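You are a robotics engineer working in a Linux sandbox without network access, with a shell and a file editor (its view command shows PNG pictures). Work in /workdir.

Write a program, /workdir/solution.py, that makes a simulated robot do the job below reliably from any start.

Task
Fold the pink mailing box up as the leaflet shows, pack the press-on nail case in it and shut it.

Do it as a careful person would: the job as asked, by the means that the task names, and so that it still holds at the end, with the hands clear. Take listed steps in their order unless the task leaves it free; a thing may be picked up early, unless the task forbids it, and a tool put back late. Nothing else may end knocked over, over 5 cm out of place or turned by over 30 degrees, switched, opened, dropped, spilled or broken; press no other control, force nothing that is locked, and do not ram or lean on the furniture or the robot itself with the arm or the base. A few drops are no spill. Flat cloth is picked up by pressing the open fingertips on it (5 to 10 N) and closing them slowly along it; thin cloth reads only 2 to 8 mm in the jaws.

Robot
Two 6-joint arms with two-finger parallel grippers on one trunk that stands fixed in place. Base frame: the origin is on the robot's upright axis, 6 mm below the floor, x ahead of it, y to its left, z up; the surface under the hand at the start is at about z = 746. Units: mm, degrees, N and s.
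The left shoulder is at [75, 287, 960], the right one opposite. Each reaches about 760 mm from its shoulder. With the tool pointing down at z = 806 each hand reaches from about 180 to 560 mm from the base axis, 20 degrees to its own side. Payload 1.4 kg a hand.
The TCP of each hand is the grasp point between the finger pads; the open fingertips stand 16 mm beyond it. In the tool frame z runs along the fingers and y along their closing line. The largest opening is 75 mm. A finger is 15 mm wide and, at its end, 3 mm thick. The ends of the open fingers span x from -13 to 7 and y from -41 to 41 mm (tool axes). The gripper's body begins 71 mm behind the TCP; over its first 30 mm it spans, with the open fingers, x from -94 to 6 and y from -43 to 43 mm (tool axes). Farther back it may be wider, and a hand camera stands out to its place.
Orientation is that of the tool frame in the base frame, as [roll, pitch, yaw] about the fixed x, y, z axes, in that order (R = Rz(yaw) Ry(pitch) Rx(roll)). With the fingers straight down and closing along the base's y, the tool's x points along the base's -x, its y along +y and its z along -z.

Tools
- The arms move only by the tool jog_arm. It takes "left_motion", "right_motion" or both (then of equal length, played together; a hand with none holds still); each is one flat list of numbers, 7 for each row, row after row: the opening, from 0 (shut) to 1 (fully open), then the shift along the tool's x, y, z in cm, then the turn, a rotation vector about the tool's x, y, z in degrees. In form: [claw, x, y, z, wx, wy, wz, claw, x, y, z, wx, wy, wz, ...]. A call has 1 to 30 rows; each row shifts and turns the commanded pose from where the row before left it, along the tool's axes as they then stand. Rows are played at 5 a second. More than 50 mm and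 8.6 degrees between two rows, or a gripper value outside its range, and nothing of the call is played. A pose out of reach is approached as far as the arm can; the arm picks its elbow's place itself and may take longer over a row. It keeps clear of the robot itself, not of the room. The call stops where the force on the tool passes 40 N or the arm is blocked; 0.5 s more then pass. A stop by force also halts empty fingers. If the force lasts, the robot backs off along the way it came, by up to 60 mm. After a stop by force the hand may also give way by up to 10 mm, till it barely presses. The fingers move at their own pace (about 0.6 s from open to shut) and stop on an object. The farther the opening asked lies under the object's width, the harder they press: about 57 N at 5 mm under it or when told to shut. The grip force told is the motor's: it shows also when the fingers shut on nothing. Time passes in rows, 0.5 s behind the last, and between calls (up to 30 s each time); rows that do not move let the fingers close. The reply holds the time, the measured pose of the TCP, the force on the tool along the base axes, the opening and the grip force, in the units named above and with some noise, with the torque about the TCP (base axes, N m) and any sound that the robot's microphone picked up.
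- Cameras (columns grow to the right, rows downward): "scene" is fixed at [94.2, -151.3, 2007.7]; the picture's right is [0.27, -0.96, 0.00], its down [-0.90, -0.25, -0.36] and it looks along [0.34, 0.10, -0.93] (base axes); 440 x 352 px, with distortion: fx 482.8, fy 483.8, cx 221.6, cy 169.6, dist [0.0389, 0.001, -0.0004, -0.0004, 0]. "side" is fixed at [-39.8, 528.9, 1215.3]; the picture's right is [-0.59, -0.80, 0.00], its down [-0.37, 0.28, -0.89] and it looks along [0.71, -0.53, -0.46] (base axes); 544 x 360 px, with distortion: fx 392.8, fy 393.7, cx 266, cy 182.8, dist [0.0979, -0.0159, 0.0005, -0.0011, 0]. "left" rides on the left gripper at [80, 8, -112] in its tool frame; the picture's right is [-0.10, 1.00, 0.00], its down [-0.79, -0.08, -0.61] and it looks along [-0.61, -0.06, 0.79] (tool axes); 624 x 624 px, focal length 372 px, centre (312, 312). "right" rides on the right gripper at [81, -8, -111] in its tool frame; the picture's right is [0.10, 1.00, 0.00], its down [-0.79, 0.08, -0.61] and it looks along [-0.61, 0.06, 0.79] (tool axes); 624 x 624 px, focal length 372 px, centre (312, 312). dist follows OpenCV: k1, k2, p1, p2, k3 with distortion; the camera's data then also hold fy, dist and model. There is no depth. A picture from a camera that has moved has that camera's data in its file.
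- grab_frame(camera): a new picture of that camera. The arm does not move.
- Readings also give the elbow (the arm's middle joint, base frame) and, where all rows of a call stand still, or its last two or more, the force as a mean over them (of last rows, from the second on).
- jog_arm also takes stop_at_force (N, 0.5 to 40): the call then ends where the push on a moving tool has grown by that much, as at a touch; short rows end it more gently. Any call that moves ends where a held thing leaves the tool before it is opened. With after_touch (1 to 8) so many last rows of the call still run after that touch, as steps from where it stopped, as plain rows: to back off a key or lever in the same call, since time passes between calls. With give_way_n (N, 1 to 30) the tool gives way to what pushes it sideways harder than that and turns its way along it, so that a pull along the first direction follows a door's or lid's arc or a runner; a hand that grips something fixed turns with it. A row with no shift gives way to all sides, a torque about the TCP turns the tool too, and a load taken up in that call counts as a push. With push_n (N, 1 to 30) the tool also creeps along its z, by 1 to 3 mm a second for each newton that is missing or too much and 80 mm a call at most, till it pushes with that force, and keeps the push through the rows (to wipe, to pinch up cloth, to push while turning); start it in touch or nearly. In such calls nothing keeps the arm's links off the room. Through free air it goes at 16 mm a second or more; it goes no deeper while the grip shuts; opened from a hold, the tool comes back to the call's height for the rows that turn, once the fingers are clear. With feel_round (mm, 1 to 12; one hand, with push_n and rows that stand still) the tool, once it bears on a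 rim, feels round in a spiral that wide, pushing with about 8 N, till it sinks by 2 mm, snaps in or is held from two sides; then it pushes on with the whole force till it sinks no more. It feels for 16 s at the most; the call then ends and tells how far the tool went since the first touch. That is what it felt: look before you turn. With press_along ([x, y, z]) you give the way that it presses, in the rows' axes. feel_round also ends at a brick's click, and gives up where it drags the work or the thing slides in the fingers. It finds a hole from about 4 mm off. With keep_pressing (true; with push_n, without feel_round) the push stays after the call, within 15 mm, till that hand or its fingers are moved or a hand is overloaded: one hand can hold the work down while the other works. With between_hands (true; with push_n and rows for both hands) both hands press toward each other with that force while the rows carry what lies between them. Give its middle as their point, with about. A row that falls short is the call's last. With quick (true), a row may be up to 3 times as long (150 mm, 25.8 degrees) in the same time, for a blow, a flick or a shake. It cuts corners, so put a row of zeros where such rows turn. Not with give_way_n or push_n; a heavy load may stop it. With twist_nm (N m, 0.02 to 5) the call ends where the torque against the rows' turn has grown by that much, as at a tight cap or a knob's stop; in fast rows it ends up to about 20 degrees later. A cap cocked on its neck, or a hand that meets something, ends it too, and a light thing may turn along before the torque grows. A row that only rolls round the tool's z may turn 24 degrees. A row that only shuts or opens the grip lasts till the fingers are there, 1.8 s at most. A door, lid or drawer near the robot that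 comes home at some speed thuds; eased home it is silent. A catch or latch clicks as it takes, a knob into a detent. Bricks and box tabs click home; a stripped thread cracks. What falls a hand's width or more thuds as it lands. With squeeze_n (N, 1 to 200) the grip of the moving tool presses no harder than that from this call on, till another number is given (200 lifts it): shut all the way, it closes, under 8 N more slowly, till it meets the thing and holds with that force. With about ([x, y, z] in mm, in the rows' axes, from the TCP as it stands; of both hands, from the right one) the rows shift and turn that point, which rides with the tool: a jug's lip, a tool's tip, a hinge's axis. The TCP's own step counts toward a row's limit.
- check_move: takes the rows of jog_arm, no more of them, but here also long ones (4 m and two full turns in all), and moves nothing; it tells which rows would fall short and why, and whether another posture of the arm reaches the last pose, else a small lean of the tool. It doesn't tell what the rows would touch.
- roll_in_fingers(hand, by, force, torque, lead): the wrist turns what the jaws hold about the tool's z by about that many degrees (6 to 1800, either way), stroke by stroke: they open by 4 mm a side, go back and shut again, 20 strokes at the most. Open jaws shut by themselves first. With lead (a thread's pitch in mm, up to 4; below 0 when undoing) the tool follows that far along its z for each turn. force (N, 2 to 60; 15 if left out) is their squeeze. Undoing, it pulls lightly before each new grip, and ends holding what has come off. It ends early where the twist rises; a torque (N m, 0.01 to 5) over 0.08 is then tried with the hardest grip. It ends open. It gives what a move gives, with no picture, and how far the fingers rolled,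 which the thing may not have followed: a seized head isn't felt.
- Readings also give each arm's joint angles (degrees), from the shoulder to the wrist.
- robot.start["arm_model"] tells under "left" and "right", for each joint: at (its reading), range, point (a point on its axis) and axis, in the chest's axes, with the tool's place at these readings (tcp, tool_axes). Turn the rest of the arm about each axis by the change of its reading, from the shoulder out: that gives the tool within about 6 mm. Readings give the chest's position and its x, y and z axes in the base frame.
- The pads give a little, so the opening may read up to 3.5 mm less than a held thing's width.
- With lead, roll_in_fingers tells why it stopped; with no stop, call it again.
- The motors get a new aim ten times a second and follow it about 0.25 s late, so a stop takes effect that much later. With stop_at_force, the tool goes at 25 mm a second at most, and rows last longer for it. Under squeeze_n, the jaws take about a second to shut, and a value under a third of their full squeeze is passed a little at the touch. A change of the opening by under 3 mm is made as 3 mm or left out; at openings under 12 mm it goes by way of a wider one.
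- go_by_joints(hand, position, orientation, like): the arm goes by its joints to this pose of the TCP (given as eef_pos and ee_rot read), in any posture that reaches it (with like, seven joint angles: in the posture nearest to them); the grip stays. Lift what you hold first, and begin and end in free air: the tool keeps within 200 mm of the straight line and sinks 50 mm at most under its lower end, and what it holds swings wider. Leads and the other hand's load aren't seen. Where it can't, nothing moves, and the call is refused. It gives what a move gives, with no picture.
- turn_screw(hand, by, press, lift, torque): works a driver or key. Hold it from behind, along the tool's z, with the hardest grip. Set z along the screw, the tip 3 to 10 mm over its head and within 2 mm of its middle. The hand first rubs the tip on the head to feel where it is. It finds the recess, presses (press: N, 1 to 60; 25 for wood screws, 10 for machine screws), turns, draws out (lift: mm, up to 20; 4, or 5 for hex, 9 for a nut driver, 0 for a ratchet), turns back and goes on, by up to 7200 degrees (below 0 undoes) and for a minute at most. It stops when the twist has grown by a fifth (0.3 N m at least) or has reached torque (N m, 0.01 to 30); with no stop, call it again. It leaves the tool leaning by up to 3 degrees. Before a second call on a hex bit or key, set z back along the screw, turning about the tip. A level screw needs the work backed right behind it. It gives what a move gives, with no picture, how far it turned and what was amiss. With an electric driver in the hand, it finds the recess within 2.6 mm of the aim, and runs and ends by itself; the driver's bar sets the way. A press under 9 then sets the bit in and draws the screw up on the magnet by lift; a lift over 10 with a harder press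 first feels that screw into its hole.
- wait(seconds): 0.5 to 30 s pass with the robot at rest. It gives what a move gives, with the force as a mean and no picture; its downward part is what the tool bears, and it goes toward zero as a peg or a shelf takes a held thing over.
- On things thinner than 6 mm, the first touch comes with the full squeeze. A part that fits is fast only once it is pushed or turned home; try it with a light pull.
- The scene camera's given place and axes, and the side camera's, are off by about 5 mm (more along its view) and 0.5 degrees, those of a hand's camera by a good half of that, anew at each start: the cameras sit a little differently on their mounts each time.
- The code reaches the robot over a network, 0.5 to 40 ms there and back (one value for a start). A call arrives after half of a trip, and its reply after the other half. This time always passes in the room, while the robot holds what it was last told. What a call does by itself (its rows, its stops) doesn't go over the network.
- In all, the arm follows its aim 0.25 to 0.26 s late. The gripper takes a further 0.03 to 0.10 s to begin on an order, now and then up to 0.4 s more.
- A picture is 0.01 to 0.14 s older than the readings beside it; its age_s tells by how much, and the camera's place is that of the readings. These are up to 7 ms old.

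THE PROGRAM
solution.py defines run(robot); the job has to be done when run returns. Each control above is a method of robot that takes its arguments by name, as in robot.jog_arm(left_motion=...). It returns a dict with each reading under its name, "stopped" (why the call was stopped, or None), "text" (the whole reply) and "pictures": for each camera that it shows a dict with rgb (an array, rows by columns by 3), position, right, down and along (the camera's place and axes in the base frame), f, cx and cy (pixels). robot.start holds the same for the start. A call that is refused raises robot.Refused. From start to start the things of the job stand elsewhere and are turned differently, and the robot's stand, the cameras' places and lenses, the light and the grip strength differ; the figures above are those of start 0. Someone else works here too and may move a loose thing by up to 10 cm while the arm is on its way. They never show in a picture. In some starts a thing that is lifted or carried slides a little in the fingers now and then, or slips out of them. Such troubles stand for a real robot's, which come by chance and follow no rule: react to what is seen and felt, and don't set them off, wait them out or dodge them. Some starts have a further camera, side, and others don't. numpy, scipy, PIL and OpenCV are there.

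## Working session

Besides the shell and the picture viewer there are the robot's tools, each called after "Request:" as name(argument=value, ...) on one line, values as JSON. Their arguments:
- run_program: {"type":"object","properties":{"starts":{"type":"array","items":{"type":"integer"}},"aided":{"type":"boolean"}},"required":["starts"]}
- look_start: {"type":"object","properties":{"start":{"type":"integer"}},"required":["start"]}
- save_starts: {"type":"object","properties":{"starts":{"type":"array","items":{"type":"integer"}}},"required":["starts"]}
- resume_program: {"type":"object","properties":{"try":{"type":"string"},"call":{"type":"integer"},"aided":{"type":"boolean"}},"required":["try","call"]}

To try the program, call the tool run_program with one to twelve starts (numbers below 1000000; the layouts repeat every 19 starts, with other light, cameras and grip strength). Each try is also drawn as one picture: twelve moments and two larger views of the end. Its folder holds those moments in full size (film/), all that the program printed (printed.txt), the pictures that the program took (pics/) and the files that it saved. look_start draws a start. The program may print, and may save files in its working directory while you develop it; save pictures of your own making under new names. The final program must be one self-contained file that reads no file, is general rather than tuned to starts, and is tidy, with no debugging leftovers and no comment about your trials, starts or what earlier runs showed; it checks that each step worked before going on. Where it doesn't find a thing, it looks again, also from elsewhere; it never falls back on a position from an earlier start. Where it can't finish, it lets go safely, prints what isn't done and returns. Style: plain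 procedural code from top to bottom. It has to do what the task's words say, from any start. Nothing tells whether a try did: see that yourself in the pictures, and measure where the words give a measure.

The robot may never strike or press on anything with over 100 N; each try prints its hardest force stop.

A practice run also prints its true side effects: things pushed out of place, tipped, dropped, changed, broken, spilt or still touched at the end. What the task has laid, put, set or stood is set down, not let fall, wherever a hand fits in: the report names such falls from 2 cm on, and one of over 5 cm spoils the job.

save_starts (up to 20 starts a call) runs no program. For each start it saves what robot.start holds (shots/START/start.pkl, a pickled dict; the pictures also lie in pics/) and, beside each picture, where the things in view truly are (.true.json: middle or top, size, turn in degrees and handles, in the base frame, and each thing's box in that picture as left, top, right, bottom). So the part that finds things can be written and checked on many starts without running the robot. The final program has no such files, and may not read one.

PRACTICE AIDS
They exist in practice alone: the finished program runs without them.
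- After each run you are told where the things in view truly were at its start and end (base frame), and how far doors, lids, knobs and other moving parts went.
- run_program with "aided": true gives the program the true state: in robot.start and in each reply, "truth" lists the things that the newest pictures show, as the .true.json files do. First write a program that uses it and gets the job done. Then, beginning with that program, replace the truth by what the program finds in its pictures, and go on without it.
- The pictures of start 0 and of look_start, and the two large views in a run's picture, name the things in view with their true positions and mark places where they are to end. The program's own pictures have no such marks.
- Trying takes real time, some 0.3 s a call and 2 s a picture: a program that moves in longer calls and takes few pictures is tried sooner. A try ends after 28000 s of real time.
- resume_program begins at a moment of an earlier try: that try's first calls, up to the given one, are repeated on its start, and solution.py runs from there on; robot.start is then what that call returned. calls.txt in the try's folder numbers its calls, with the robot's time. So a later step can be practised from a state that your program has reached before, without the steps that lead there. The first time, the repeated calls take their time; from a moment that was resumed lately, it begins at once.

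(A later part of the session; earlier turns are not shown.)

```bash
cd /workdir && cat src/a_base.py src/d_move.py
```

```text
"""Fold the pink mailing box, pack the press-on nail case in it and shut the lid.

Units are mm, degrees and N.  The box frame has its origin under the middle of the
box's base, x toward the right side, y toward the lid and z up.
"""
import itertools
import re
from types import SimpleNamespace

import cv2
import numpy as np
from scipy.spatial.transform import Rotation

S = SimpleNamespace()  # all that is known about the robot and the work
LEFT, RIGHT = HANDS = ('left', 'right')
OTHER = {LEFT: RIGHT, RIGHT: LEFT}


class Balked(Exception):
    """A step could not be carried through."""


def need(condition, trouble):
    if not condition:
        raise Balked(trouble)


# ---------------------------------------------------------------- geometry

def vec(*values):
    return np.array(values, float)


def sin(a):
    return np.sin(np.radians(a))


def cos(a):
    return np.cos(np.radians(a))


def atan2(y, x):
    return np.degrees(np.arctan2(y, x))


def wrap(a, period=360):
    return (a + period / 2) % period - period / 2


def norm(v):
    return np.linalg.norm(v, axis=-1)


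def rx(a):
    return np.array([[1, 0, 0], [0, cos(a), -sin(a)], [0, sin(a), cos(a)]])


def ry(a):
    return np.array([[cos(a), 0, sin(a)], [0, 1, 0], [-sin(a), 0, cos(a)]])


def rz(a):
    return np.array([[cos(a), -sin(a), 0], [sin(a), cos(a), 0], [0, 0, 1]])


def rotation(turn):
    return Rotation.from_rotvec(np.radians(turn)).as_matrix()


def turn_of(R):
    return np.degrees(Rotation.from_matrix(R).as_rotvec())


def block(xs, ys, zs):
    return np.array([(x, y, z) for x in xs for y in ys for z in zs], float)


UP = vec(0, 0, 1)
ZERO = vec(0, 0, 0)
TIP = vec(0, 0, 16)  # between the fingertips, in the tool frame
DOWN = np.diag([-1., 1, -1])


def lean(out, a, fan=0, flip=1):
    """Tool closing along heading out, its body leant by a against out and by fan across it."""
    return rz(out) @ ry(-a) @ rx(fan) @ rz(90 * flip) @ DOWN


def stick(yaw, tilt=21):
    """Tool tilted toward its camera; at 21 degrees the tapered fingers stand upright."""
    return rz(yaw) @ ry(tilt) @ rz(180) @ DOWN


# ---------------------------------------------------------------- the arms

SIDE = {LEFT: 1, RIGHT: -1}
LOW = vec(-148, -88, 2, -88, 2, -118)
HIGH = vec(173, 118, 175, 88, 178, 118)
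PARKED = vec(0, 0, 95, 80, 90, 0)
STIFFNESS = vec(80, 80, 80, 10, 10, 10)  # N m a radian
STICTION = vec(.27, .85, .7, .55, .38, .42)  # degrees by which a joint trails its aim
MOST_STRAIN = vec(2.5, 3, 3, 8, 8, 3)  # degrees by which a joint may be aimed beyond its goal for an unknown load
FLANGE = np.array([[0, 0, 1], [0, 1, 0], [-1, 0, 0.]])
WRIST = vec(-44, 0, -166.3)
HAND_CORNERS = np.array([TIP, [92, 0, -128], [-90, 0, -80], [-45, 60, -90], [-45, -60, -90], WRIST])
CORNER_RADII = vec(6, 24, 6, 6, 6, 34)
PLATE_X, PLATE_Z = 162, 862  # front and top of the plate that bears the arms


def chain(hand, q):
    """TCP, tool axes, and a point and an axis for each joint."""
    s = SIDE[hand]
    A = rz(-s * q[0])
    p1 = vec(60, 300 * s, 960)
    p2 = p1 + A @ [20, 0, 0]
    p3 = p2 + A @ ry(q[1]) @ [0, 0, 264]
    p4 = p3 + A @ ry(q[1] + q[2] - 90) @ [245, 0, 60]
    B = A @ ry(q[1] + q[2] + q[3] - 90)
    p5 = p4 + B @ [74, 0, 0]
    R = B @ rz(s * (q[4] - 90)) @ rx(-s * q[5]) @ FLANGE
    axes = [[0, 0, -s], A[:, 1], A[:, 1], A[:, 1], s * B[:, 2], -s * R[:, 2]]
    return p5 - R @ WRIST, R, np.array([p1, p2, p3, p4, p5, p5]), np.array(axes)


def solve(hand, p, R):
    """Joint readings that truly bring the TCP to (p, R), and the margin (below 0: out of reach)."""
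    s = SIDE[hand]
    error = S.x[ARM[hand]]
    W = p + R @ (WRIST - error[TOOL]) - error[MOUNT] - [60, 300 * s, 960]
    swing = atan2(W[..., 1], W[..., 0])
    M = R @ FLANGE.T
    c, n = cos(swing)[..., None], sin(swing)[..., None]
    M0, M1 = c * M[..., 0, :] + n * M[..., 1, :], c * M[..., 1, :] - n * M[..., 0, :]
    pitch = atan2(-M[..., 2, 0], M0[..., 0])
    yaw = np.degrees(np.arcsin(np.clip(M1[..., 0], -1, 1)))
    roll = atan2(-M1[..., 2], M1[..., 1])
    r, z = np.hypot(W[..., 0], W[..., 1]) - 20 - 74 * cos(pitch), W[..., 2] + 74 * sin(pitch)
    span, upper, fore = np.hypot(r, z), 264, 252.24
    elbow = np.degrees(np.arccos(np.clip((span ** 2 - upper ** 2 - fore ** 2) / (2 * upper * fore), -1, 1)))
    lift = atan2(r, z) - atan2(fore * sin(elbow), upper + fore * cos(elbow))
    q = np.stack([-s * swing, lift, elbow + 13.76, pitch - lift - elbow + 76.24, s * yaw + 90, -s * roll], -1)
    q = q - error[OFFSET] - sag(q) @ error[SAG]
    gap = off_plate(p[..., None, :] + HAND_CORNERS @ np.swapaxes(R, -1, -2), CORNER_RADII) - 12
    return q, np.minimum(np.minimum(q - LOW, HIGH - q).min(-1), np.minimum((upper + fore - span) / 2, gap / 3))


def off_plate(middles, radii):
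    return (middles[..., 0] - PLATE_X + .6 * (middles[..., 2] - PLATE_Z).clip(0) - radii).min(-1)


def sag(q):
    """How far the hand's weight bends each of the three pitching joints, up to a factor each."""
    wrist = 130 * sin(q[..., 1] + q[..., 2] + q[..., 3])
    elbow = wrist + 252 * sin(q[..., 1] + q[..., 2] - 13.76)
    levers = np.stack([(elbow + 264 * sin(q[..., 1])) / 300, elbow / 300, wrist / 100], -1)
    return np.eye(6, 3, -1) * levers[..., None, :]


def balls(hand, q, opening):
    """Middles and radii of balls that stand for the hand, its camera, the wrist and the forearm."""
    p, R, (_, _, elbow, bend, wrist, _), axes = chain(hand, q)
    on_hand = [(-44, 0, -95, 28), (*WRIST, 34), (92, 0, -128, 24), (45, 0, -125, 10)]
    for y in (1, -1):
        on_hand += [(0, y * opening / 2, 8, 6), (-18, y * (opening / 2 + 4), -25, 10),
                    (-5, y * 48, -68, 8), (-48, y * 48, -62, 8), (-88, y * 48, -68, 12)]
    on_hand, out = np.array(on_hand), 70 * SIDE[hand] * axes[4]
    on_arm = [wrist + out, (wrist + bend) / 2 + out, bend, (2 * bend + elbow) / 3]
    return np.r_[p + on_hand[:, :3] @ R.T, on_arm], np.r_[on_hand[:, 3], 34, 30, 51, 35]


def clearance(a, b):
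    return (norm(a[0][:, None] - b[0]) - a[1][:, None] - b[1]).min()


def true_pose(hand, q):
    error = S.x[ARM[hand]]
    p, R = chain(hand, q + error[OFFSET] + sag(q) @ error[SAG])[:2]
    return p + R @ error[TOOL] + error[MOUNT], R


def read_pose(hand):
    R = Rotation.from_euler('xyz', S.reply[hand + '_ee_rot'], degrees=True).as_matrix()
    return vec(*S.reply[hand + '_eef_pos']), R


def joints(hand):
    return np.delete(vec(*S.reply[hand + '_joint angles']), 2)


def width(hand):
    return S.reply[hand + '_gripper_width']


# ---------------------------------------------------------------- the estimate
# One Kalman filter (S.x, S.cov) holds the errors of both arms and the pose of the box.

OFFSET, MOUNT, TOOL, CAMERA, SAG = slice(0, 6), slice(6, 9), slice(9, 12), slice(12, 15), slice(15, 18)
ARM = {LEFT: slice(0, 18), RIGHT: slice(18, 36)}
BOX = slice(36, 40)  # x, y, z, yaw
ARM_MEAN = np.r_[np.zeros(15), .5, .3, .8]
ARM_SPREAD = np.r_[1, 1, 1, 2.2, 2.5, 2.5, [4.5] * 3, [2] * 3, [.35] * 3, [.3] * 3]


def box():
    return S.x[BOX][:3].copy(), rz(S.x[BOX][3])


def loosen(mm, deg):
    """The box may have slid by about this much."""
    S.cov[BOX, BOX] += np.diag(vec(mm, mm, 0, deg) ** 2)


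def apparent_motion(hand):
    """How the box seems to shift and turn in a hand's camera: per entry of S.x, and by chance."""
    q = joints(hand)
    p, R, points, axes = chain(hand, q)
    o = box()[0]

    def about(axes, points):
        return np.r_[np.radians(np.cross(axes, o - points)).T, axes.T]

    by_joints, by_camera, by_shift = about(axes, points), about(R.T, p + R @ TIP), np.eye(6, 3)
    G = np.zeros((6, len(S.x)))
    G[:, ARM[hand]] = -np.c_[by_joints, by_shift, by_shift @ R, by_camera, by_joints @ sag(q)]
    G[:, BOX] = np.eye(6)[:, [0, 1, 2, 5]]
    chance = np.c_[.8 * by_shift, .25 * by_camera]
    return G, chance @ chance.T


# ---------------------------------------------------------------- moving
# Moves are queued as joint positions.  S.q is where the joints are meant to come to rest; the aim
# that is sent lies beyond it, by the joints' stiction and by their give under the wanted force.

def drop_moves():
    for hand in HANDS:
        S.q[hand], S.heading[hand], S.force[hand], S.strain[hand] = joints(hand), 0, ZERO, 0
        S.last[hand], S.queue = (S.q[hand], S.opening[hand]), []


def reset_aims():
    """Make each arm's aim its present pose, so that the next rows start from a known one."""
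    for hand in HANDS:
        S.aim[hand] = read_pose(hand)
        try:
            S.reply = S.robot.go_by_joints(hand=hand, position=S.reply[hand + '_eef_pos'],
                                           orientation=S.reply[hand + '_ee_rot'], like=S.reply[hand + '_joint angles'])
        except S.robot.Refused:
            pass


def between(a, b, point, count):
    """Poses from a to b along which a point of the tool goes straight."""
    start, end, turn = a[0] + a[1] @ point, b[0] + b[1] @ point, turn_of(a[1].T @ b[1])
    turned = [(t, a[1] @ rotation(turn * t)) for t in np.arange(1, count + 1) / count]
    return [(start + (end - start) * t - R @ point, R) for t, R in turned]


def rows_needed(a, b, point, mm, deg):
    return int(max(norm(b[0] - a[0] + (b[1] - a[1]) @ point) / mm, norm(turn_of(a[1].T @ b[1])) / deg)) + 1


def play(hand, squeeze=None):
    """Send the queued rows.  Card that springs from the fingers ends a call, but not the move."""
    queued, S.queue = S.queue, []
    options = {'squeeze_n': squeeze} if squeeze else {}
    while queued:
        rows, sent = [], []
        while queued and len(rows) < 30:
            (p0, R0), pose = S.aim[hand], chain(hand, queued[0][0])[:2]
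            count = rows_needed(S.aim[hand], pose, ZERO, 48, 8.3)
            S.aim[hand] = p, R = between(S.aim[hand], pose, ZERO, count)[0]
            rows.append([np.clip(queued[0][1] / 75, 0, 1), *(R0.T @ (p - p0) / 10), *turn_of(R0.T @ R)])
            sent.append(queued)
            queued = queued[count == 1:]
        S.reply = S.robot.jog_arm(**{hand + '_motion': np.ravel(rows).tolist()}, **options)
        S.clicked = S.clicked or 'click' in str(S.reply.get('heard'))
        trouble = S.reply['stopped'] or ''.join(S.reply[key] for key in S.reply if 'out of reach' in key)
        if trouble:
            reset_aims()
            sprung = re.search(r'row (\d+).*left the tool', trouble)
            print('  stop', S.robot.n, trouble)  #dev
            if not sprung or S.carrier:
                drop_moves()
                raise Balked(f'{hand} hand, {trouble}')
            S.queue = [S.last[OTHER[hand]]]
            play(OTHER[hand])
            queued = sent[int(sprung[1]) - 1]


def queue(hand, q, force=ZERO, point=TIP, strain=0):
    p, R, points, axes = chain(hand, q)
    S.heading[hand] = np.clip(S.heading[hand] + (q - S.q[hand]) / .15, -1, 1)
    S.q[hand], S.force[hand], S.strain[hand] = q, force, strain
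    give = np.degrees(np.cross(axes, (p + R @ point - points) / 1000) @ force / STIFFNESS)
    S.last[hand] = (q + STICTION * S.heading[hand] + give + strain).clip(LOW, HIGH), S.opening[hand]
    S.queue.append(S.last[hand])


def path(hand, p=None, R=None, opening=None, force=ZERO, point=TIP, mm=30, deg=7, rows=None, wait=0, strain=0):
    """Queue a straight move of a point of the tool; p, R and force are in the box frame."""
    (o, B), start, still = box(), true_pose(hand, S.q[hand]), p is None and R is None
    R = start[1] if R is None else B @ R
    end = (start[0] + start[1] @ point if p is None else o + B @ p) - R @ point, R
    if opening is not None:
        S.opening[hand] = opening
    poses = between(start, end, point, rows or rows_needed(start, end, point, mm, deg))
    force_before, strain_before = S.force[hand], S.strain[hand]
    for i, pose in enumerate(poses + poses[-1:] * wait):
        q = S.q[hand] if still else solve(hand, *pose)[0].clip(LOW, HIGH)
        if solve(hand, *pose)[1] < 0 and i == len(poses) - 1: print('  unreachable', S.robot.n, hand[0], '%.0f' % solve(hand, *pose)[1])  #dev
        t = min(1, (i + 1) / len(poses))
        queue(hand, q, (1 - t) * force_before + t * B @ force, point, (1 - t) * strain_before + t * strain)


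def go(hand, *args, squeeze=None, **options):
    path(hand, *args, **options)
    return play(hand, squeeze)


def at(hand, point=TIP):
    """Where a point of the tool is now, in the box frame."""
    (o, B), (p, R) = box(), true_pose(hand, joints(hand))
    return B.T @ (p + R @ point - o)


def land(hand, p, force, point=TIP):
    """Come down gently on a surface and then press on it."""
    path(hand, p + 2 * UP, point=point, mm=12, wait=2)
    path(hand, p - UP, force=force / 7, point=point, rows=3)
    go(hand, p - UP, force=force, point=point, rows=3)


def steer(hand, p, R, point=TIP):
    """A short move against springy card: each joint's strain grows with what it fell short last time."""
    strain = S.strain[hand] + .7 * (S.q[hand] - joints(hand))
    go(hand, p, R, point=point, rows=3, strain=strain.clip(-MOST_STRAIN, MOST_STRAIN))


def swing(*stations):
    """Joint positions, row by row, from the first station through the others."""
    return [q for a, b in zip(stations, stations[1:]) for q in np.linspace(a, b, int(np.abs(b - a).max() / 6) + 2)[1:]]


def column(hand, q):
    """Joint positions from q straight up to the travelling height."""
    steps = [q]
    while len(steps) < 14:
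        p, R = true_pose(hand, steps[-1])
        if (p + R @ TIP - box()[0])[2] > S.height:
            break
        q, margin = solve(hand, p + 25 * UP, R)
        steps.append(q if margin > 2 else steps[-1] - [0, 4, 0, 0, 0, 0])
    return steps


def room(hand, q):
    """The least gap between this arm and the other one, their plate or what leans back behind the card."""
    other, (normal, offset) = OTHER[hand], S.edges[1]
    middles, radii = arm = balls(hand, q, S.opening[hand])
    behind = middles[:, :2] @ normal - offset + .35 * (middles[:, 2] - box()[0][2]) - radii
    return min(clearance(arm, balls(other, joints(other), width(other))), off_plate(*arm) + 8, behind.min())


def posture(hand, p, R, point=TIP):
    o, B = box()
    return solve(hand, o + B @ (p - R @ point), B @ R)


def travel(hand, p, R, opening, point=TIP):
    """Go over the top to a pose in the box frame, by a detour to the side if the other arm is in the way."""
    up, down = column(hand, S.q[hand]), column(hand, posture(hand, p, R, point)[0].clip(LOW, HIGH))[::-1]
    for q in up[1:]:
        queue(hand, q)
    S.opening[hand] = opening
    routes = [swing(up[-1], up[-1] - aside, down[0] - aside, down[0]) for aside in np.outer((0, 10, 20), np.eye(6)[0])]
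    for q in max(routes, key=lambda route: min(25, *(room(hand, q) for q in route))) + swing(*down):
        queue(hand, q)
    play(hand, 30)


def hover(hand, p, R, opening, point=TIP):
    """Go to a pose over the box and check from there where the box is."""
    travel(hand, p, R, opening, point)
    need(look(hand), 'the box is not where it was')
    if norm(at(hand, point) - p) > 12:
        go(hand, p, R, point=point)
        need(look(hand), 'the box is not where it was')


def park(hand):
    if np.abs(S.q[hand] - PARKED).max() > 3:
        for q in swing(*column(hand, S.q[hand]), PARKED):
            queue(hand, q)
        play(hand)


def rate(ways, o, B):
    """How well each way (hand, choice, cost, fingertip poses) is reached with its frame at (o, B)."""
    scores = []
    for hand, _, cost, poses in ways:
        P, Rs = np.array([p - R @ TIP for p, R in poses]), np.array([R for _, R in poses])
        margin = solve(hand, o[..., None, :] + P @ np.swapaxes(B, -1, -2), B[..., None, :, :] @ Rs)[1].min(-1)
        scores.append(np.minimum(margin, 12) + margin / 20 + 3 * np.minimum(margin - 3, 0) - cost)
    return np.array(scores)


def best_way(ways):
    """The hand and choice that are best for reach and leave room to the other arm."""
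    tight = [min(15, *(room(hand, posture(hand, *pose)[0]) for pose in poses)) - 15 for hand, _, _, poses in ways]
    scores = rate(ways, *box()) + np.array(tight) / 2
    if scores.max() < 7: print('  low score %.0f (%.0f)' % (scores.max(), tight[scores.argmax()]))  #dev
    return ways[scores.argmax()][:2]


def lone_way(ways):
    """The best way for a job of one hand; the other one is put aside."""
    hand = ways[rate(ways, *box()).argmax()][0]
    park(OTHER[hand])
    return best_way([way for way in ways if way[0] == hand])
```

```bash
cd /workdir && cat src/f_fold.py
```

```text
# ---------------------------------------------------------------- folding

# Panels that are raised from the table: a point on the crease, heading of the free edge, width
FLAPS = {'sideL': ((-86.5, 0), 180, 43), 'sideR': ((86.5, 0), 0, 43), 'inner': ((0, -119), -90, 41),
         'wingL': ((-82, 190), 180, 34), 'wingR': ((82, 190), 0, 34), 'flap': ((0, 240), 90, 35)}
FANS = (0, 10, -10, 20, -20, 30, -30)
PIN = vec(0, 0, -22)  # the force that holds the card on the table


def springback(angle):
    """Where a crease comes to rest after it was bent this far."""
    return max(0, .6 * angle - 9)


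def fold_ways(name):
    p, out, _ = FLAPS[name]
    return [(hand, (fan, flip), abs(fan) / 6, [(vec(*p, CARD), lean(out, a, fan, flip)) for a in (-4, 20, 42)])
            for hand in HANDS for fan in FANS for flip in (1, -1)]


def fold(name, goal, most):
    """Bend a flap over to `most`, and then farther if need be, until it stands at `goal` by itself.

    One fingertip pins the card inside the crease; the other takes the flap's edge and rocks up with it.
    """
    hand, (fan, flip) = lone_way(fold_ways(name))
    p, out, span = FLAPS[name]
    crease, outward = vec(*p, CARD), vec(cos(out), sin(out), 0)
    upright = lean(out, 0, fan, flip)

    def tool(a):
        return lean(out, a, fan, flip)

    def toe(opening):
        return vec(-6 * np.sign(upright[2, 0]) * bool(fan), -np.sign(upright[:, 1] @ outward) * opening / 2, 16)

    def pin(inside, opening):
        nonlocal drift
        for _ in range(2):
            spot = crease - (inside + drift) * outward
            path(hand, spot + 50 * UP, upright, opening, point=toe(opening), mm=15, wait=2)
            land(hand, spot, PIN, toe(opening))
            miss = (at(hand, toe(opening)) - crease) @ outward + inside
            drift = np.clip(drift + .8 * miss, -10, 10)
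            if abs(miss) < 3:
                break
        return at(hand, toe(width(hand)))

    def rock(a, expected, opening, squeeze=None, wait=0):
        p = vec(*pinned[:2], at(hand, toe(width(hand)))[2])
        go(hand, p, tool(a), opening, PIN, toe(expected), deg=3, wait=wait, squeeze=squeeze)
        S.dev.add('%.0f/%.0f' % (S.dev.angles()[name], width(hand)))  #dev
        return width(hand)

    def release(R, opening):
        p = at(hand, toe(width(hand)))
        path(hand, p, R, None, -4 * UP, toe(width(hand)), rows=3)
        path(hand, p, None, opening, -3 * UP, toe(opening), rows=3, wait=2)
        play(hand)

    def outer_load():
        lever = read_pose(hand)[1] @ toe(width(hand)) / 1000
        torque = S.reply[hand + '_torque'] - np.cross(lever, S.reply[hand + '_wrist_force'])
        return torque @ box()[1] @ np.cross(outward, UP) * 1000 / width(hand)

    hover(hand, crease + 55 * UP, upright, 75)
    margin, drift = 1, 0
    for _ in range(8):
        angle = S.angle[name]
        S.dev.flush('  %s %s fan%d est %.0f true %.0f' % (name, hand[0], fan, angle, S.dev.angles()[name]))  #dev
        if angle >= goal:
            break
        S.guesses = [{name: guess} for guess in np.linspace(angle, springback(105 if angle < 35 else most), 3)]
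        if angle < 35:  # pinch the flap from crease to edge and rock it up
            gap, a = span * cos(angle) + 1, 0
            pinned = pin(margin, gap + 8 + max(margin, 0))
            S.dev.add(str((at(hand, toe(width(hand))) - crease) @ np.c_[outward, UP]))  #dev
            while angle < 8 and a > -8 and outer_load() < 4:
                a -= 1 if a else 2
                rock(a, width(hand), None)
            S.dev.add('L%.0f' % outer_load())  #dev
            gripped = rock(a, rock(a, gap, 0, 7, 3), 0, 14, 3)
            if angle < 8:
                margin = np.clip(gap - gripped - (pinned - crease) @ outward, -2, 6)
            if rock(15, gripped - 1, 0) > gap - 11:
                rock(42, width(hand) - 2, 0)
            release(None, span + 13)
        else:  # pin farther in and close the fingers, which lays the flap over
            inside = min(span + 10 if most > 165 else 36, 69 - span * cos(angle))
            pinned = pin(inside, 75)
            gap = inside + span * cos(angle)
            for a in [a for a in (-1, 8, 16, 24, 35) if a < most - 95]:
                gap = rock(a, gap - 4, inside * cos(a) - 3, 8, 3 if a < 0 else 1)
            radius = min(span - 6, inside * sin(35) + 2)
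            for bend in np.arange(most, 127, -14)[::-1]:
                reach = vec(inside + radius * cos(bend) + 1.5 * sin(bend), radius * sin(bend) - 1.5 * cos(bend) - 1.5)
                rock(min(35, atan2(reach[1], reach[0])), norm(reach), norm(reach) - 2, 11, 2)
            release(tool(30), 75)
            most = min(178, most + 8)
        path(hand, at(hand) + 35 * UP)
        go(hand, crease + 55 * UP, upright, 75)
        loosen(5, 2)
        need(look(hand), 'the box is not where it was')
    return S.angle[name] >= goal


def longest_way(ways, stations):
    """The hand and choice that follow a thing through most of these poses, and through how many."""
    scores = np.minimum.accumulate(rate(ways, *map(np.array, zip(*map(frame_of, stations)))), 1)
    best = ((scores > -2).sum(1) + scores.clip(-2).mean(1) / 20 + scores[:, 0] / 1000).argmax()
    return *ways[best][:2], (scores[best] > -2).sum()


def handle_ways(angles):
    """Pinches by which the box can be drawn along: on the raised flaps, or on the front wall once the lid is up."""
    handles = []
    for name, ((x, y), out, _) in FLAPS.items():
        if angles.get(name, 0) > 35 and name != 'inner':
            p, a = on_panel(name, (x + 17 * cos(out), y + 17 * sin(out), CARD / 2), **angles), angles[name] - 91
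            handles += [(p, out, tilt, (tilt - a) / 5 + 5 * (y > 0)) for tilt in (a, max(-1, a))]
    if S.angle['back'] > 15:
        handles = [(vec(0, -65.5, 22), -90, 0, 0)]
    return [(hand, (p, R), cost + abs(fan) / 6, [(p, R)]) for p, out, a, cost in handles
            for hand in HANDS for fan in FANS for flip in (1, -1) for R in [lean(out, a, fan, flip)]]


def raise_handle():
    """Fold up the flap that is best reached where the blank lies; a side, if it can be."""
    def merit(name):
        reach = min(rate(fold_ways(name), *box()).max(), rate(handle_ways({name: 42}), *box()).max() + 6)
        return reach - {'s': 0, 'f': 9, 'w': 15}[name[0]]

    flat = [name for name in FLAPS if name != 'inner' and S.angle[name] < 40]
    return bool(flat) and fold(max(flat, key=merit), 40, 115)


def bring_box(pose, support, extent=OUTLINE):
    """Slide the box to where the next step is best done."""
    goal = fitted(pose, support, extent)
    for tolerance in range(15, 32, 2):
        start = S.x[BOX][[0, 1, 3]]
        turn = wrap(goal[2] - start[2])
        if max(norm(seen_from_box(goal, end)[0] - end) for end in block([0], (-120, 200), [0])) < tolerance:
            return
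        a, b = (pose + rz(pose[2]) @ MIDDLE for pose in (start, vec(*goal[:2], start[2] + turn)))
        middles = np.linspace(a, b, int(max(abs(turn) / 4, norm((b - a)[:2]) / 12)) + 2)[1:-1]
        stations = [start, *(fitted(m - rz(m[2]) @ MIDDLE, [(0, 0), (0, 170)], OUTLINE) for m in middles), goal]
        ways = handle_ways(S.angle)
        if not ways or longest_way(ways, stations)[2] < 2:
            need(raise_handle(), 'there is nothing to draw the box by')
            continue
        hand, (p, R), count = longest_way(ways, stations)
        park(OTHER[hand])
        hover(hand, p + 55 * UP, R, 50)
        if norm(S.x[BOX][:2] - start[:2]) > 25:
            continue
        off_table = vec(*p[:2], max(p[2], 7 + 25 * abs(R[2, 1])))
        path(hand, off_table, mm=14)
        go(hand, p, opening=0, rows=3, wait=2, squeeze=25)
        S.dev.add('w%.1f' % width(hand))  #dev
        for station in stations[1:count]:
            S.x[BOX][[0, 1, 3]] = station
            path(hand, p, R, rows=1)
        go(hand, p, R, wait=2)
        path(hand, opening=20, wait=1)
        path(hand, off_table, opening=50, rows=2, wait=1)
        go(hand, p + 55 * UP)
        loosen(5, 2 + abs(turn) / 30)
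        need(look(hand), 'the box is not where it was')
        S.dev.flush('  drew %s %d/%d %s' % (hand[0], count, len(stations), p)); S.dev.state('   to', goal)  #dev
    raise Balked('the box does not slide')


def stick_ways(end, p, yaws):
    """Ways to a point with upright fingers: for the left hand at the box's back end, for the right one at its front."""
    return [(LEFT if end > 0 else RIGHT, R, .3 * i + abs(tilt - 21) / 5, [(vec(*p), R)])
            for i, yaw in enumerate(yaws) for tilt in (21, 30) for R in [stick(end * yaw, tilt)]]


def hold_down(end):
    """Press a hand's fingertips on one end of the card and keep them there."""
    p = vec(4, end * 102, CARD)
    hand, R = lone_way(stick_ways(end, p, (90, 120, 150, 180)))
    hover(hand, p + 55 * UP, R, 75)
    land(hand, p, PIN)
    go(hand, at(hand), force=PIN, rows=1)
    return hand


def ear(side, end):
    return ('bear' if end > 0 else 'fear') + ('R' if side > 0 else 'L')


# The sweeping fingertip's way round the back right corner: x, y, turn and lean of the tool, opening, push, rows
SWEEP = ((126, 101, 35, 0, 0, (0, 0), 4), (102, 101, 35, 8, 0, (0, 0), 2), (76, 100, 35, 15, 0, (1.5, 0), 3),
         (71, 95, 32, 15, 14, (1.5, 1), 1), (67, 89, 26, 12, 28, (1, 1.5), 1), (65, 82, 19, 8, 42, (.5, 2), 1),
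         (64, 75, 12, 4, 56, (0, 2), 1), (63, 62, 0, 0, 60, (0, 2), 2), (62, 45, 0, 0, 60, (-1, 2), 3),
         (62, 45, 0, 0, 51, (-1, 2), 1), (62, 44, 0, 0, 42, (0, 0), 1))


def ear_ways(side, end):
    ways = stick_ways(end, (side * 84, end * 38, 22), (90, 80, 100, 110))
    for _, R, _, poses in ways:
        poses += [(vec(side * x, end * 101, 21), rz(35 * side * end) @ R) for x in (126, 76)]
    return ways


def fold_ear(side, end):
    """Sweep an ear round its crease with one finger, then pinch it flat against its side."""
    name = ear(side, end)
    hand, R = best_way(ear_ways(side, end))

    def toe(opening):
        return vec(0, -side * np.sign(R[0, 1]) * opening / 2, 16)

    corner = vec(side, end, 1)
    hover(hand, corner * [126, 101, 70], rz(35 * side * end) @ R, 0)
    S.guesses = [{name: guess} for guess in (0, 25, 50, 70, 90)]
    for x, y, turn, a, opening, push, rows in SWEEP:
        tool = ry(a * side) @ rz(turn * side * end) @ R
        path(hand, corner * [x, y, 21], tool, opening, -corner * [*push, 0], toe(opening), rows=rows)
    for opening in (34, 26, 18, 10):
        path(hand, vec(side * (88 - opening / 2), end * 36, 22), None, opening, rows=1)
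    go(hand, opening=0, wait=3, squeeze=25)
    S.dev.add('max %.0f side %.0f w %.0f' % (S.dev.angles()[name], S.dev.angles()['side' + name[-1]], width(hand)))  #dev
    for opening in (16, 28, 40, 52):
        path(hand, vec(side * 88, end * 38, 22), None, opening, rows=1)
    path(hand, vec(side * 88, end * 42, 85), mm=12)
    go(hand, vec(side * 30, end * 55, 95))
    loosen(1.5, .7)
    need(look(hand), 'the box is not where it was')
    S.dev.flush('  %s est %.0f true %.0f' % (name, S.angle[name], S.dev.angles()[name]))  #dev


def fold_ears(end):
    """Fold in the two back ears (end 1) or front ears (end -1), while a hand holds the other end down."""
    holder = hold_down(-end)
    for side in (-1, 1):
        if S.angle[ear(side, end)] < 83:
            fold_ear(side, end)
    park(OTHER[holder])
    park(holder)
    return min(S.angle[ear(side, end)] for side in (-1, 1)) >= 83


DOUBLED = dict(front=90, top=90, inner=90, sideL=89, sideR=89, fearL=90, fearR=90)
SPRUNG = [dict(DOUBLED, front=52, top=top, inner=inner, sideL=77, sideR=77)
          for top, inner in ((0, 36), (17, 45), (35, 70))]
# The lifting fingertip's arc: angle and radius about the front crease, lean of the tool, opening
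LIFT = (0, 30, 60, 100), (71, 63, 60, 62), (-45, -42, -32, -20), (0, 0, 20, 52)


def fold_front():
    """Raise the front wall, turn it in over the ears and press its tabs home."""
    x, outer_toe = -48, vec(6, 0, 16)

    def brace(opening):
        return outer_toe - [0, opening / 2, 0]

    def toe(opening):
        return outer_toe + [0, opening / 2, 0]

    def tool(a):
        return lean(-90, a, 25)

    if S.clicked and S.angle['front'] > 82:
        return True

    # The left hand pins the floor with one finger; its other finger waits outside the right side.
    park(RIGHT)
    hover(LEFT, vec(39, 20, 70), lean(0, 2, -30, -1), 75, brace(75))
    land(LEFT, vec(39, 20, CARD), .9 * PIN, brace(75))

    # The right hand goes under the raised inner wall and lifts the front wall by it.
    hover(RIGHT, vec(x, -180, 40), tool(-45), 0)
    S.guesses, S.clicked = [{name: S.angle[name] for name in DOUBLED}, *SPRUNG, DOUBLED], False
    curled = S.angle['top'] + S.angle['inner'] > 85
    if curled:
        path(RIGHT, vec(x, -105, 68), opening=60, point=toe(60), wait=2)
        path(RIGHT, vec(x, -32, 68), point=toe(60), mm=8)
    else:
        path(RIGHT, vec(x, -175, 4), point=toe(0))
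        path(RIGHT, vec(x, -140, 4), point=toe(0), mm=8)
        for f in np.linspace(0, 102, 22)[1:]:
            r, a, opening = (np.interp(f, LIFT[0], values) for values in LIFT[1:])
            path(RIGHT, vec(x, -69 - r * cos(f), 1.5 + r * sin(f)), tool(a), opening, point=toe(opening), rows=1)
    play(RIGHT)
    S.dev.s2('arc')  #dev

    # With the right side set upright, its ear stops the wall, and the inner wall is pressed over.
    go(LEFT, at(LEFT, brace(75)), None, 49, .9 * PIN, brace(52), rows=3, wait=3, squeeze=10)
    if curled:
        path(RIGHT, vec(x, -36, 40), tool(-25), 44, -3 * UP, toe(44), rows=5)
    else:
        for y, z, force in ((-54, 65, (0, 2, -2)), (-44, 65, (0, 3, -2)), (-38, 58, (0, 3, -5))):
            path(RIGHT, vec(x, y, z), force=vec(*force), point=toe(52), rows=2)
    play(RIGHT)
    for force in np.linspace(10, 18, 22).clip(0, 14.5):
        z = at(RIGHT, toe(52))[2]
        S.dev.s2('over %.0f' % z)  #dev
        if z < 34:
            break
        go(RIGHT, vec(x, -38, z), force=vec(0, 1, -force), point=toe(52), rows=2, wait=15)
    need(z < 34, 'the inner wall does not go over the ears')
    path(RIGHT, vec(x, -44, 22), tool(-14), 44, -9 * UP, toe(44), rows=4, wait=2)
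    go(RIGHT, vec(x, -48, 13), tool(-8), 30, vec(0, -1, -5), toe(30), rows=4, wait=2, squeeze=15)
    go(RIGHT, vec(x, -63, 10), tool(-4), 0, rows=3, wait=6, squeeze=40)
    S.dev.s2('pinch')  #dev
    go(LEFT, at(LEFT), opening=70, rows=3, wait=2, squeeze=30)
    go(LEFT, at(LEFT) + [10, 35, 70])
    go(RIGHT, at(RIGHT), tool(0), 0, -2 * UP, rows=2, wait=5, squeeze=60)
    S.dev.s2('pinch')  #dev
    need(7 < width(RIGHT) < 26, 'the front wall is not doubled')
    S.angle.update(DOUBLED, top=57, inner=121)
    S.guesses = [{}]
    loosen(4, 1.5)
    S.dev.mark('pinched')  #dev
    return press_tabs_home()


def press_tabs_home():
    """While the right hand keeps the wall doubled, the left fingertips bear on its inner top edge."""
    ridge, aside = vec(65, -63, 0), vec(97, -52, 75)

    def come_down():
        path(LEFT, ridge + 65 * UP, mm=15)
        path(LEFT, ridge + 50 * UP, mm=8, wait=2)
        go(LEFT, ridge + 48 * UP, force=-8 * UP, rows=5, wait=1)
        S.dev.s2('press %s' % at(LEFT).round(), LEFT)  #dev

    def bear(force, wait=3):
        for _ in range(3):
            if abs(at(LEFT)[1] - ridge[1]) < 17:
                go(LEFT, ridge + at(LEFT) * UP, force=-force * UP, rows=3, wait=wait)
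                S.dev.s2('press %s' % at(LEFT).round(), LEFT)  #dev
                if at(LEFT)[2] > 22:
                    return
            ridge[1] -= 4 * np.sign(at(LEFT)[1] - ridge[1])
            path(LEFT, at(LEFT), rows=3)
            path(LEFT, at(LEFT) * [1, 1, 0] + 65 * UP, mm=15)
            come_down()
        raise Balked('the fingers slide off the front wall')

    look(LEFT)
    S.guesses = [DOUBLED, *SPRUNG]
    travel(LEFT, aside, rx(-12) @ ry(4) @ stick(-120, 0), 18)
    come_down()
    for force in (20, 24, 27, 28):
        bear(force)
        for opening in (13, 0):  # eased, the tabs sink to the floor; pinched, they slide to their slots
            if not S.clicked:
                go(RIGHT, opening=opening, wait=5, squeeze=force - 8)
                S.dev.s2('  pinch')  #dev
        if S.clicked:
            break
    go(RIGHT, opening=30, wait=4, squeeze=30)
    for force in (28, 28, 29, 30):
        bear(force, 10)
        if S.reply['left_wrist_force'][2] > 32:
            break
    path(LEFT, at(LEFT), rows=5)
    path(LEFT, at(LEFT) + 30 * UP)
    path(LEFT, aside)
    park(LEFT)
    go(RIGHT, at(RIGHT) + 65 * UP, opening=40, mm=15)
    loosen(4, 1.5)
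    hover(RIGHT, vec(20, -50, 100), lean(-90, 0, 25), 75)
    return S.clicked and S.angle['front'] > 82
```

```bash
cd /workdir && cat src/h_lid.py src/z_run.py
```

```text
# ---------------------------------------------------------------- the lid

SPAN = 59  # opening of the left hand, with one finger on the lid and the other behind the back wall
TUCKER = FRONT_VIEW[1]
BACK_VIEW = vec(0, 230, 190), lean(90, -25, -10, -1)
LET_GO = (34, 50), (84, 50), (104, 35), (104, 60), (171, 90), (180, 88)  # how lid and flap may stand by themselves
LID_PLACE = HOME + [8, -50, 0], [(-40, -40)], [(130, 220), (70, 360)]


def behind_lid(turn, reach):
    """A point of the lid's outside, `reach` from its crease, when the lid has come round by `turn`."""
    return on_panel('lid', (0, 112 + reach, -2), back=min(turn, 90), lid=max(0, turn - 90))


def pusher(a):
    return lean(90, -a, -10, -1)


def raise_lid():
    """Tip the tray so that a finger gets under the lid, and bend back wall and lid up with that finger."""
    grip, pivot, R = vec(0, -65.5, 18), vec(0, -70, 0), lean(-90, 0, 21)
    park(RIGHT)
    hover(LEFT, vec(0, 295, 70), pusher(48), 0)
    hover(RIGHT, grip + 60 * UP, R, 44)
    path(RIGHT, grip, mm=14)
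    go(RIGHT, opening=0, wait=2, squeeze=25)
    need(5 < width(RIGHT) < 14, 'the front wall is not in the fingers')
    S.dev.s2('gripped')  #dev
    S.guesses, S.height = [dict(back=a, lid=0) for a in (0, 20, 35, 50)], OVER_LID
    go(RIGHT, pivot + rx(13) @ (grip - pivot), rx(13) @ R, force=-2 * UP, rows=5, wait=2)
    S.dev.s2('tipped')  #dev
    path(LEFT, vec(0, 262, 20))
    go(LEFT, vec(0, 222, 13), mm=15, wait=1)
    go(RIGHT, grip, R, force=-8 * UP, rows=4)
    S.dev.s2('down')  #dev
    for turn in (*range(15, 106, 5), 105, *range(95, 24, -10)):
        path(LEFT, behind_lid(turn, np.interp(turn, (15, 45), (112, 100))), rows=1)
    go(LEFT, wait=2)
    S.dev.s2('bent')  #dev
    go(RIGHT, grip, opening=44, wait=3)
    S.dev.s2('open')  #dev
    go(RIGHT, grip + 60 * UP, mm=20)
    loosen(5, 1.5)
    hover(LEFT, *BACK_VIEW, SPAN)
    return S.angle['back'] > 20


def lid_turn():
    return S.angle['back'] + S.angle['lid']


def lid_guesses(*guesses):
    return [dict(back=back, lid=turn - back, flap=flap) for turn, flap in guesses
            for back in [np.interp(turn, (34, 84, 104, 150), (34, 50, 51, 87))]]


def look_at_lid(*guesses):
    """How far the lid has come round, given guesses at that and at the flap's angle."""
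    loosen(6, 2)
    S.guesses = lid_guesses(*guesses)
    seen = look(RIGHT)
    S.guesses = lid_guesses(*LET_GO)
    need(seen, 'the lid is not where it should be')
    S.dev.state('  check')  #dev
    return lid_turn()


def stand_off():
    path(RIGHT, at(RIGHT) * [1, 0, 1] + [0, -105, 2], mm=7)
    path(RIGHT, FRONT_VIEW[0])
    go(RIGHT, opening=75, wait=2)


def tuck_flap():
    """The left hand brings the lid over and backs the box; the right one leads the flap in behind the front wall."""
    toe, heel = (vec(0, s * SPAN / 2, 16) for s in np.sign(pusher(0)[1, 1]) * vec(-1, 1))
    stop, loose = vec(0, -73, 37), S.angle['flap']

    def over_lid(**angles):
        origin = on_panel('lid', ZERO, **angles)
        return (at(LEFT, toe) - origin) @ (on_panel('lid', -UP, **angles) - origin)

    def rock(turn, touch, back=85, push=0, down=0):
        """Rock the left hand on its finger behind the back wall till the other one stops the lid at `turn`."""
        change = rx(np.degrees((over_lid(back=back, lid=turn - back) - touch) / SPAN))
        R = change @ box()[1].T @ true_pose(LEFT, S.q[LEFT])[1]
        go(LEFT, None, R, force=vec(0, -push, -down), point=heel, deg=2, strain=S.strain[LEFT])

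    def tuck(turn, back, flap):
        p = on_panel('flap', (x, 260, -2), back=back, lid=turn - back, flap=flap)
        steer(RIGHT, p, TUCKER)
        S.dev.s4('tuck %d %s %s %s L %s' % (turn, p.round()[1:], (at(RIGHT) - p).round(), S.strain[RIGHT].round(), at(LEFT, heel).round()))  #dev

    def lower_lid():
        for _ in range(4):
            turn = look_at_lid((156, loose), (146, loose), (134, loose))
            if turn > 151:
                return turn, over_lid()
            rock(155, over_lid(), S.angle['back'])
        raise Balked('the lid does not come over')

    def flap_bend():
        _, y, z = at(RIGHT) - on_panel('flap', (0, 240, CARD / 2))
        return 270 + atan2(y, -z) - lid_turn() if z < -10 else 0

    # The right fingers keep the box from sliding while the lid comes over.
    travel(LEFT, *BACK_VIEW, SPAN)
    look(LEFT)
    hover(RIGHT, *FRONT_VIEW, 75)
    S.guesses = lid_guesses(*LET_GO)
    path(RIGHT, opening=0, wait=4)
    path(RIGHT, stop + [0, -15, 3])
    go(RIGHT, stop, rows=2)
    if S.angle['lid'] < 28:
        travel(LEFT, vec(0, 255, 70), pusher(48), SPAN, toe)
        for turn in range(30, 91, 5):
            path(LEFT, behind_lid(turn, np.interp(turn, (40, 90), (100, 54))), point=toe, rows=1)
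        play(LEFT)
        for turn in (100, 110, 120, 130, 140, 148):
            steer(LEFT, behind_lid(turn, 52), pusher(np.interp(turn, (130, 150), (48, 40))), toe)
    else:  # a lid that is creased already comes over when the back wall is pushed upright
        travel(LEFT, vec(0, 175, 26), pusher(42), SPAN, heel)
        go(LEFT, vec(0, 76, 26), point=heel, mm=8)
    for _ in range(3):
        steer(LEFT, vec(0, 68, 32), pusher(38), heel)
    lower_lid()
    stand_off()
    turn, touch = lower_lid()

    # The right fingers take the lid over by its flap, bend the flap under and go down with it.
    x = at(LEFT, heel)[0]
    path(RIGHT, opening=0, wait=4)
    path(RIGHT, on_panel('flap', (x, 260, -15)))
    go(RIGHT, on_panel('flap', (x, 260, -3)), rows=3)
    rock(turn - 4, touch, 87)
    for angles in np.linspace((turn + 1, 90, loose + 5), (158, 86, 90), 4):
        tuck(*angles)
    goal = 158
    for count in range(24):
        rock(goal + (goal > 158), touch, push=min(2.5, 1 + count / 2), down=1)
        tuck(goal, 85, 116)
        turn = look_at_lid((goal, 80), (goal, 98), (goal - 2, 116), (goal - 12, loose))
        need(turn > 150, 'the flap has slipped from the fingers')
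        print('  bend %.0f turn %.1f' % (flap_bend(), turn))  #dev
        if turn > 166 and flap_bend() > 92:
            break
        goal = max(goal + .7, turn + 2.5) if flap_bend() > 98 else max(158, goal - 1)
    for share in (1, .6, .3, 0):
        rock(171, touch, 86, 2.5 * share, 2)
        go(RIGHT, vec(x, -66 + 8 * share, 53), strain=share * S.strain[RIGHT], rows=2)
    stand_off()
    S.dev.s4('off')  #dev
    outcomes = (170, 90), (178, 88), (163, 60), (155, 45)
    for goal in (175, 179, 183):
        if look_at_lid(*outcomes) > 175:
            break
        rock(goal, touch, 86, down=2)
    rock(158, touch)
    need(look_at_lid(*outcomes) > 165, 'the flap does not go in')
    go(LEFT, at(LEFT) + [0, 40, 40], mm=15)


def shut_lid():
    """Tuck the flap in, press the lid down and see that it stays."""
    if lid_turn() < 164:
        bring_box(*LID_PLACE)
        tuck_flap()
    park(LEFT)
    hover(RIGHT, *FRONT_VIEW, 75)
    need(lid_turn() > 164, 'the lid has sprung open')
    S.guesses = lid_guesses(*LET_GO)
    path(RIGHT, opening=0, wait=4)
    path(RIGHT, vec(0, -70, 95))
    go(RIGHT, behind_lid(lid_turn(), 115) + 4 * UP)
    for z in (58, 51, 45, 45, 45):
        steer(RIGHT, vec(0, -46, z), TUCKER)
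        S.dev.s4('press %s %s' % (at(RIGHT).round(), S.strain[RIGHT]))  #dev
    path(RIGHT, at(RIGHT) + [0, -3, 12], mm=4)
    path(RIGHT, FRONT_VIEW[0])
    go(RIGHT, opening=75, wait=15)
    return look_at_lid(*LET_GO) > 177


# ---------------------------------------------------------------- the job

def set_up(robot):
    S.robot, S.reply = robot, robot.start
    S.x = np.r_[ARM_MEAN, ARM_MEAN, HOME[:2], 740, HOME[2]]
    S.cov = np.diag(np.r_[ARM_SPREAD, ARM_SPREAD, 0, 0, 8, 0] ** 2)
    S.angle, S.guesses, S.looks = dict.fromkeys(NAMES[1:], 0.), [{}], dict.fromkeys(HANDS, 0)
    S.shifts, S.opening = {hand: [] for hand in HANDS}, dict.fromkeys(HANDS, 75)
    S.aim, S.last, S.q, S.heading, S.force, S.strain = {}, {}, {}, {}, {}, {}
    S.edges, S.height, S.cargo, S.carrier, S.packed, S.clicked = NO_EDGES, OVER_TRAY, [], None, False, False
    S.missed = []
    reset_aims()
    drop_moves()


def let_go():
    """Ease off, open the fingers and take both hands away."""
    S.queue = []
    for hand in sorted(HANDS, key=lambda hand: norm(S.force[hand])) * 2:
        try:
            if S.carrier == hand and width(hand) > 20:
                go(hand, at(hand) * [1, 1, 0] + GRIP, mm=10)
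            S.carrier = None if S.carrier == hand else S.carrier
            if at(hand)[2] < 70:
                go(hand, at(hand), opening=min(75, width(hand) + 25), rows=4, wait=2, squeeze=30)
            park(hand)
        except Balked as trouble:
            print('While letting go:', trouble)


def attempt(title, place, step, *args):
    """Do a step with the box at its place.  If it fails, let go, find the box again and do it anew."""
    S.doubts = [{}]
    for count in range(6):
        try:
            if count and step is not locate_box:
                S.guesses = S.guesses if S.guesses[0] else S.doubts
                need(locate_box(), 'the box is nowhere to be seen')
            if place:
                bring_box(*place)
            need(step(*args), 'it does not look done')
            return
        except Balked as trouble:
            print(f'Trouble with {title}: {trouble}')
            S.dev.state('  trouble')  #dev
            S.dev.troubles += 1  #dev
            if S.dev.troubles > S.dev.patience: raise SystemError('stop')  #dev
            let_go()
    raise Balked(title)


def steps():
    """Title, place (pose, points that bear load, points that need room), function and its arguments."""
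    tray = HOME, [(-86, 0), (-30, -95)]
    inner = HOME, [(-15, -125)]
    return [('finding the blank', None, locate_box),
            ('the left hand\'s survey', None, survey, LEFT),
            ('the right hand\'s survey', None, survey, RIGHT),
            ('making room', None, clear_the_table),
            ('the left hand\'s survey', tray, survey, LEFT),
            ('the right hand\'s survey', tray, survey, RIGHT),
            ('the left side', tray, fold, 'sideL', 77, 163),
            ('the right side', tray, fold, 'sideR', 77, 163),
            ('the back ears', tray, fold_ears, 1),
            ('the front ears', tray, fold_ears, -1),
            ('the inner wall\'s crease', inner, fold, 'inner', 28, 110),
            ('the front wall', tray, fold_front),
            ('the left wing', LID_PLACE, fold, 'wingL', 88, 178),
            ('the right wing', LID_PLACE, fold, 'wingR', 88, 178),
            ('the lid\'s flap', LID_PLACE, fold, 'flap', 45, 115),
            ('raising the lid', LID_PLACE, raise_lid),
            ('packing the case', LID_PLACE, pack_case),
            ('shutting the lid', None, shut_lid)]


def run(robot):
    set_up(robot)
    remaining = steps()
    try:
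        while remaining:
            attempt(*remaining[0])
            remaining.pop(0)
        let_go()
    except Balked:
        print('Not done:', ', '.join(step[0] for step in remaining))
```

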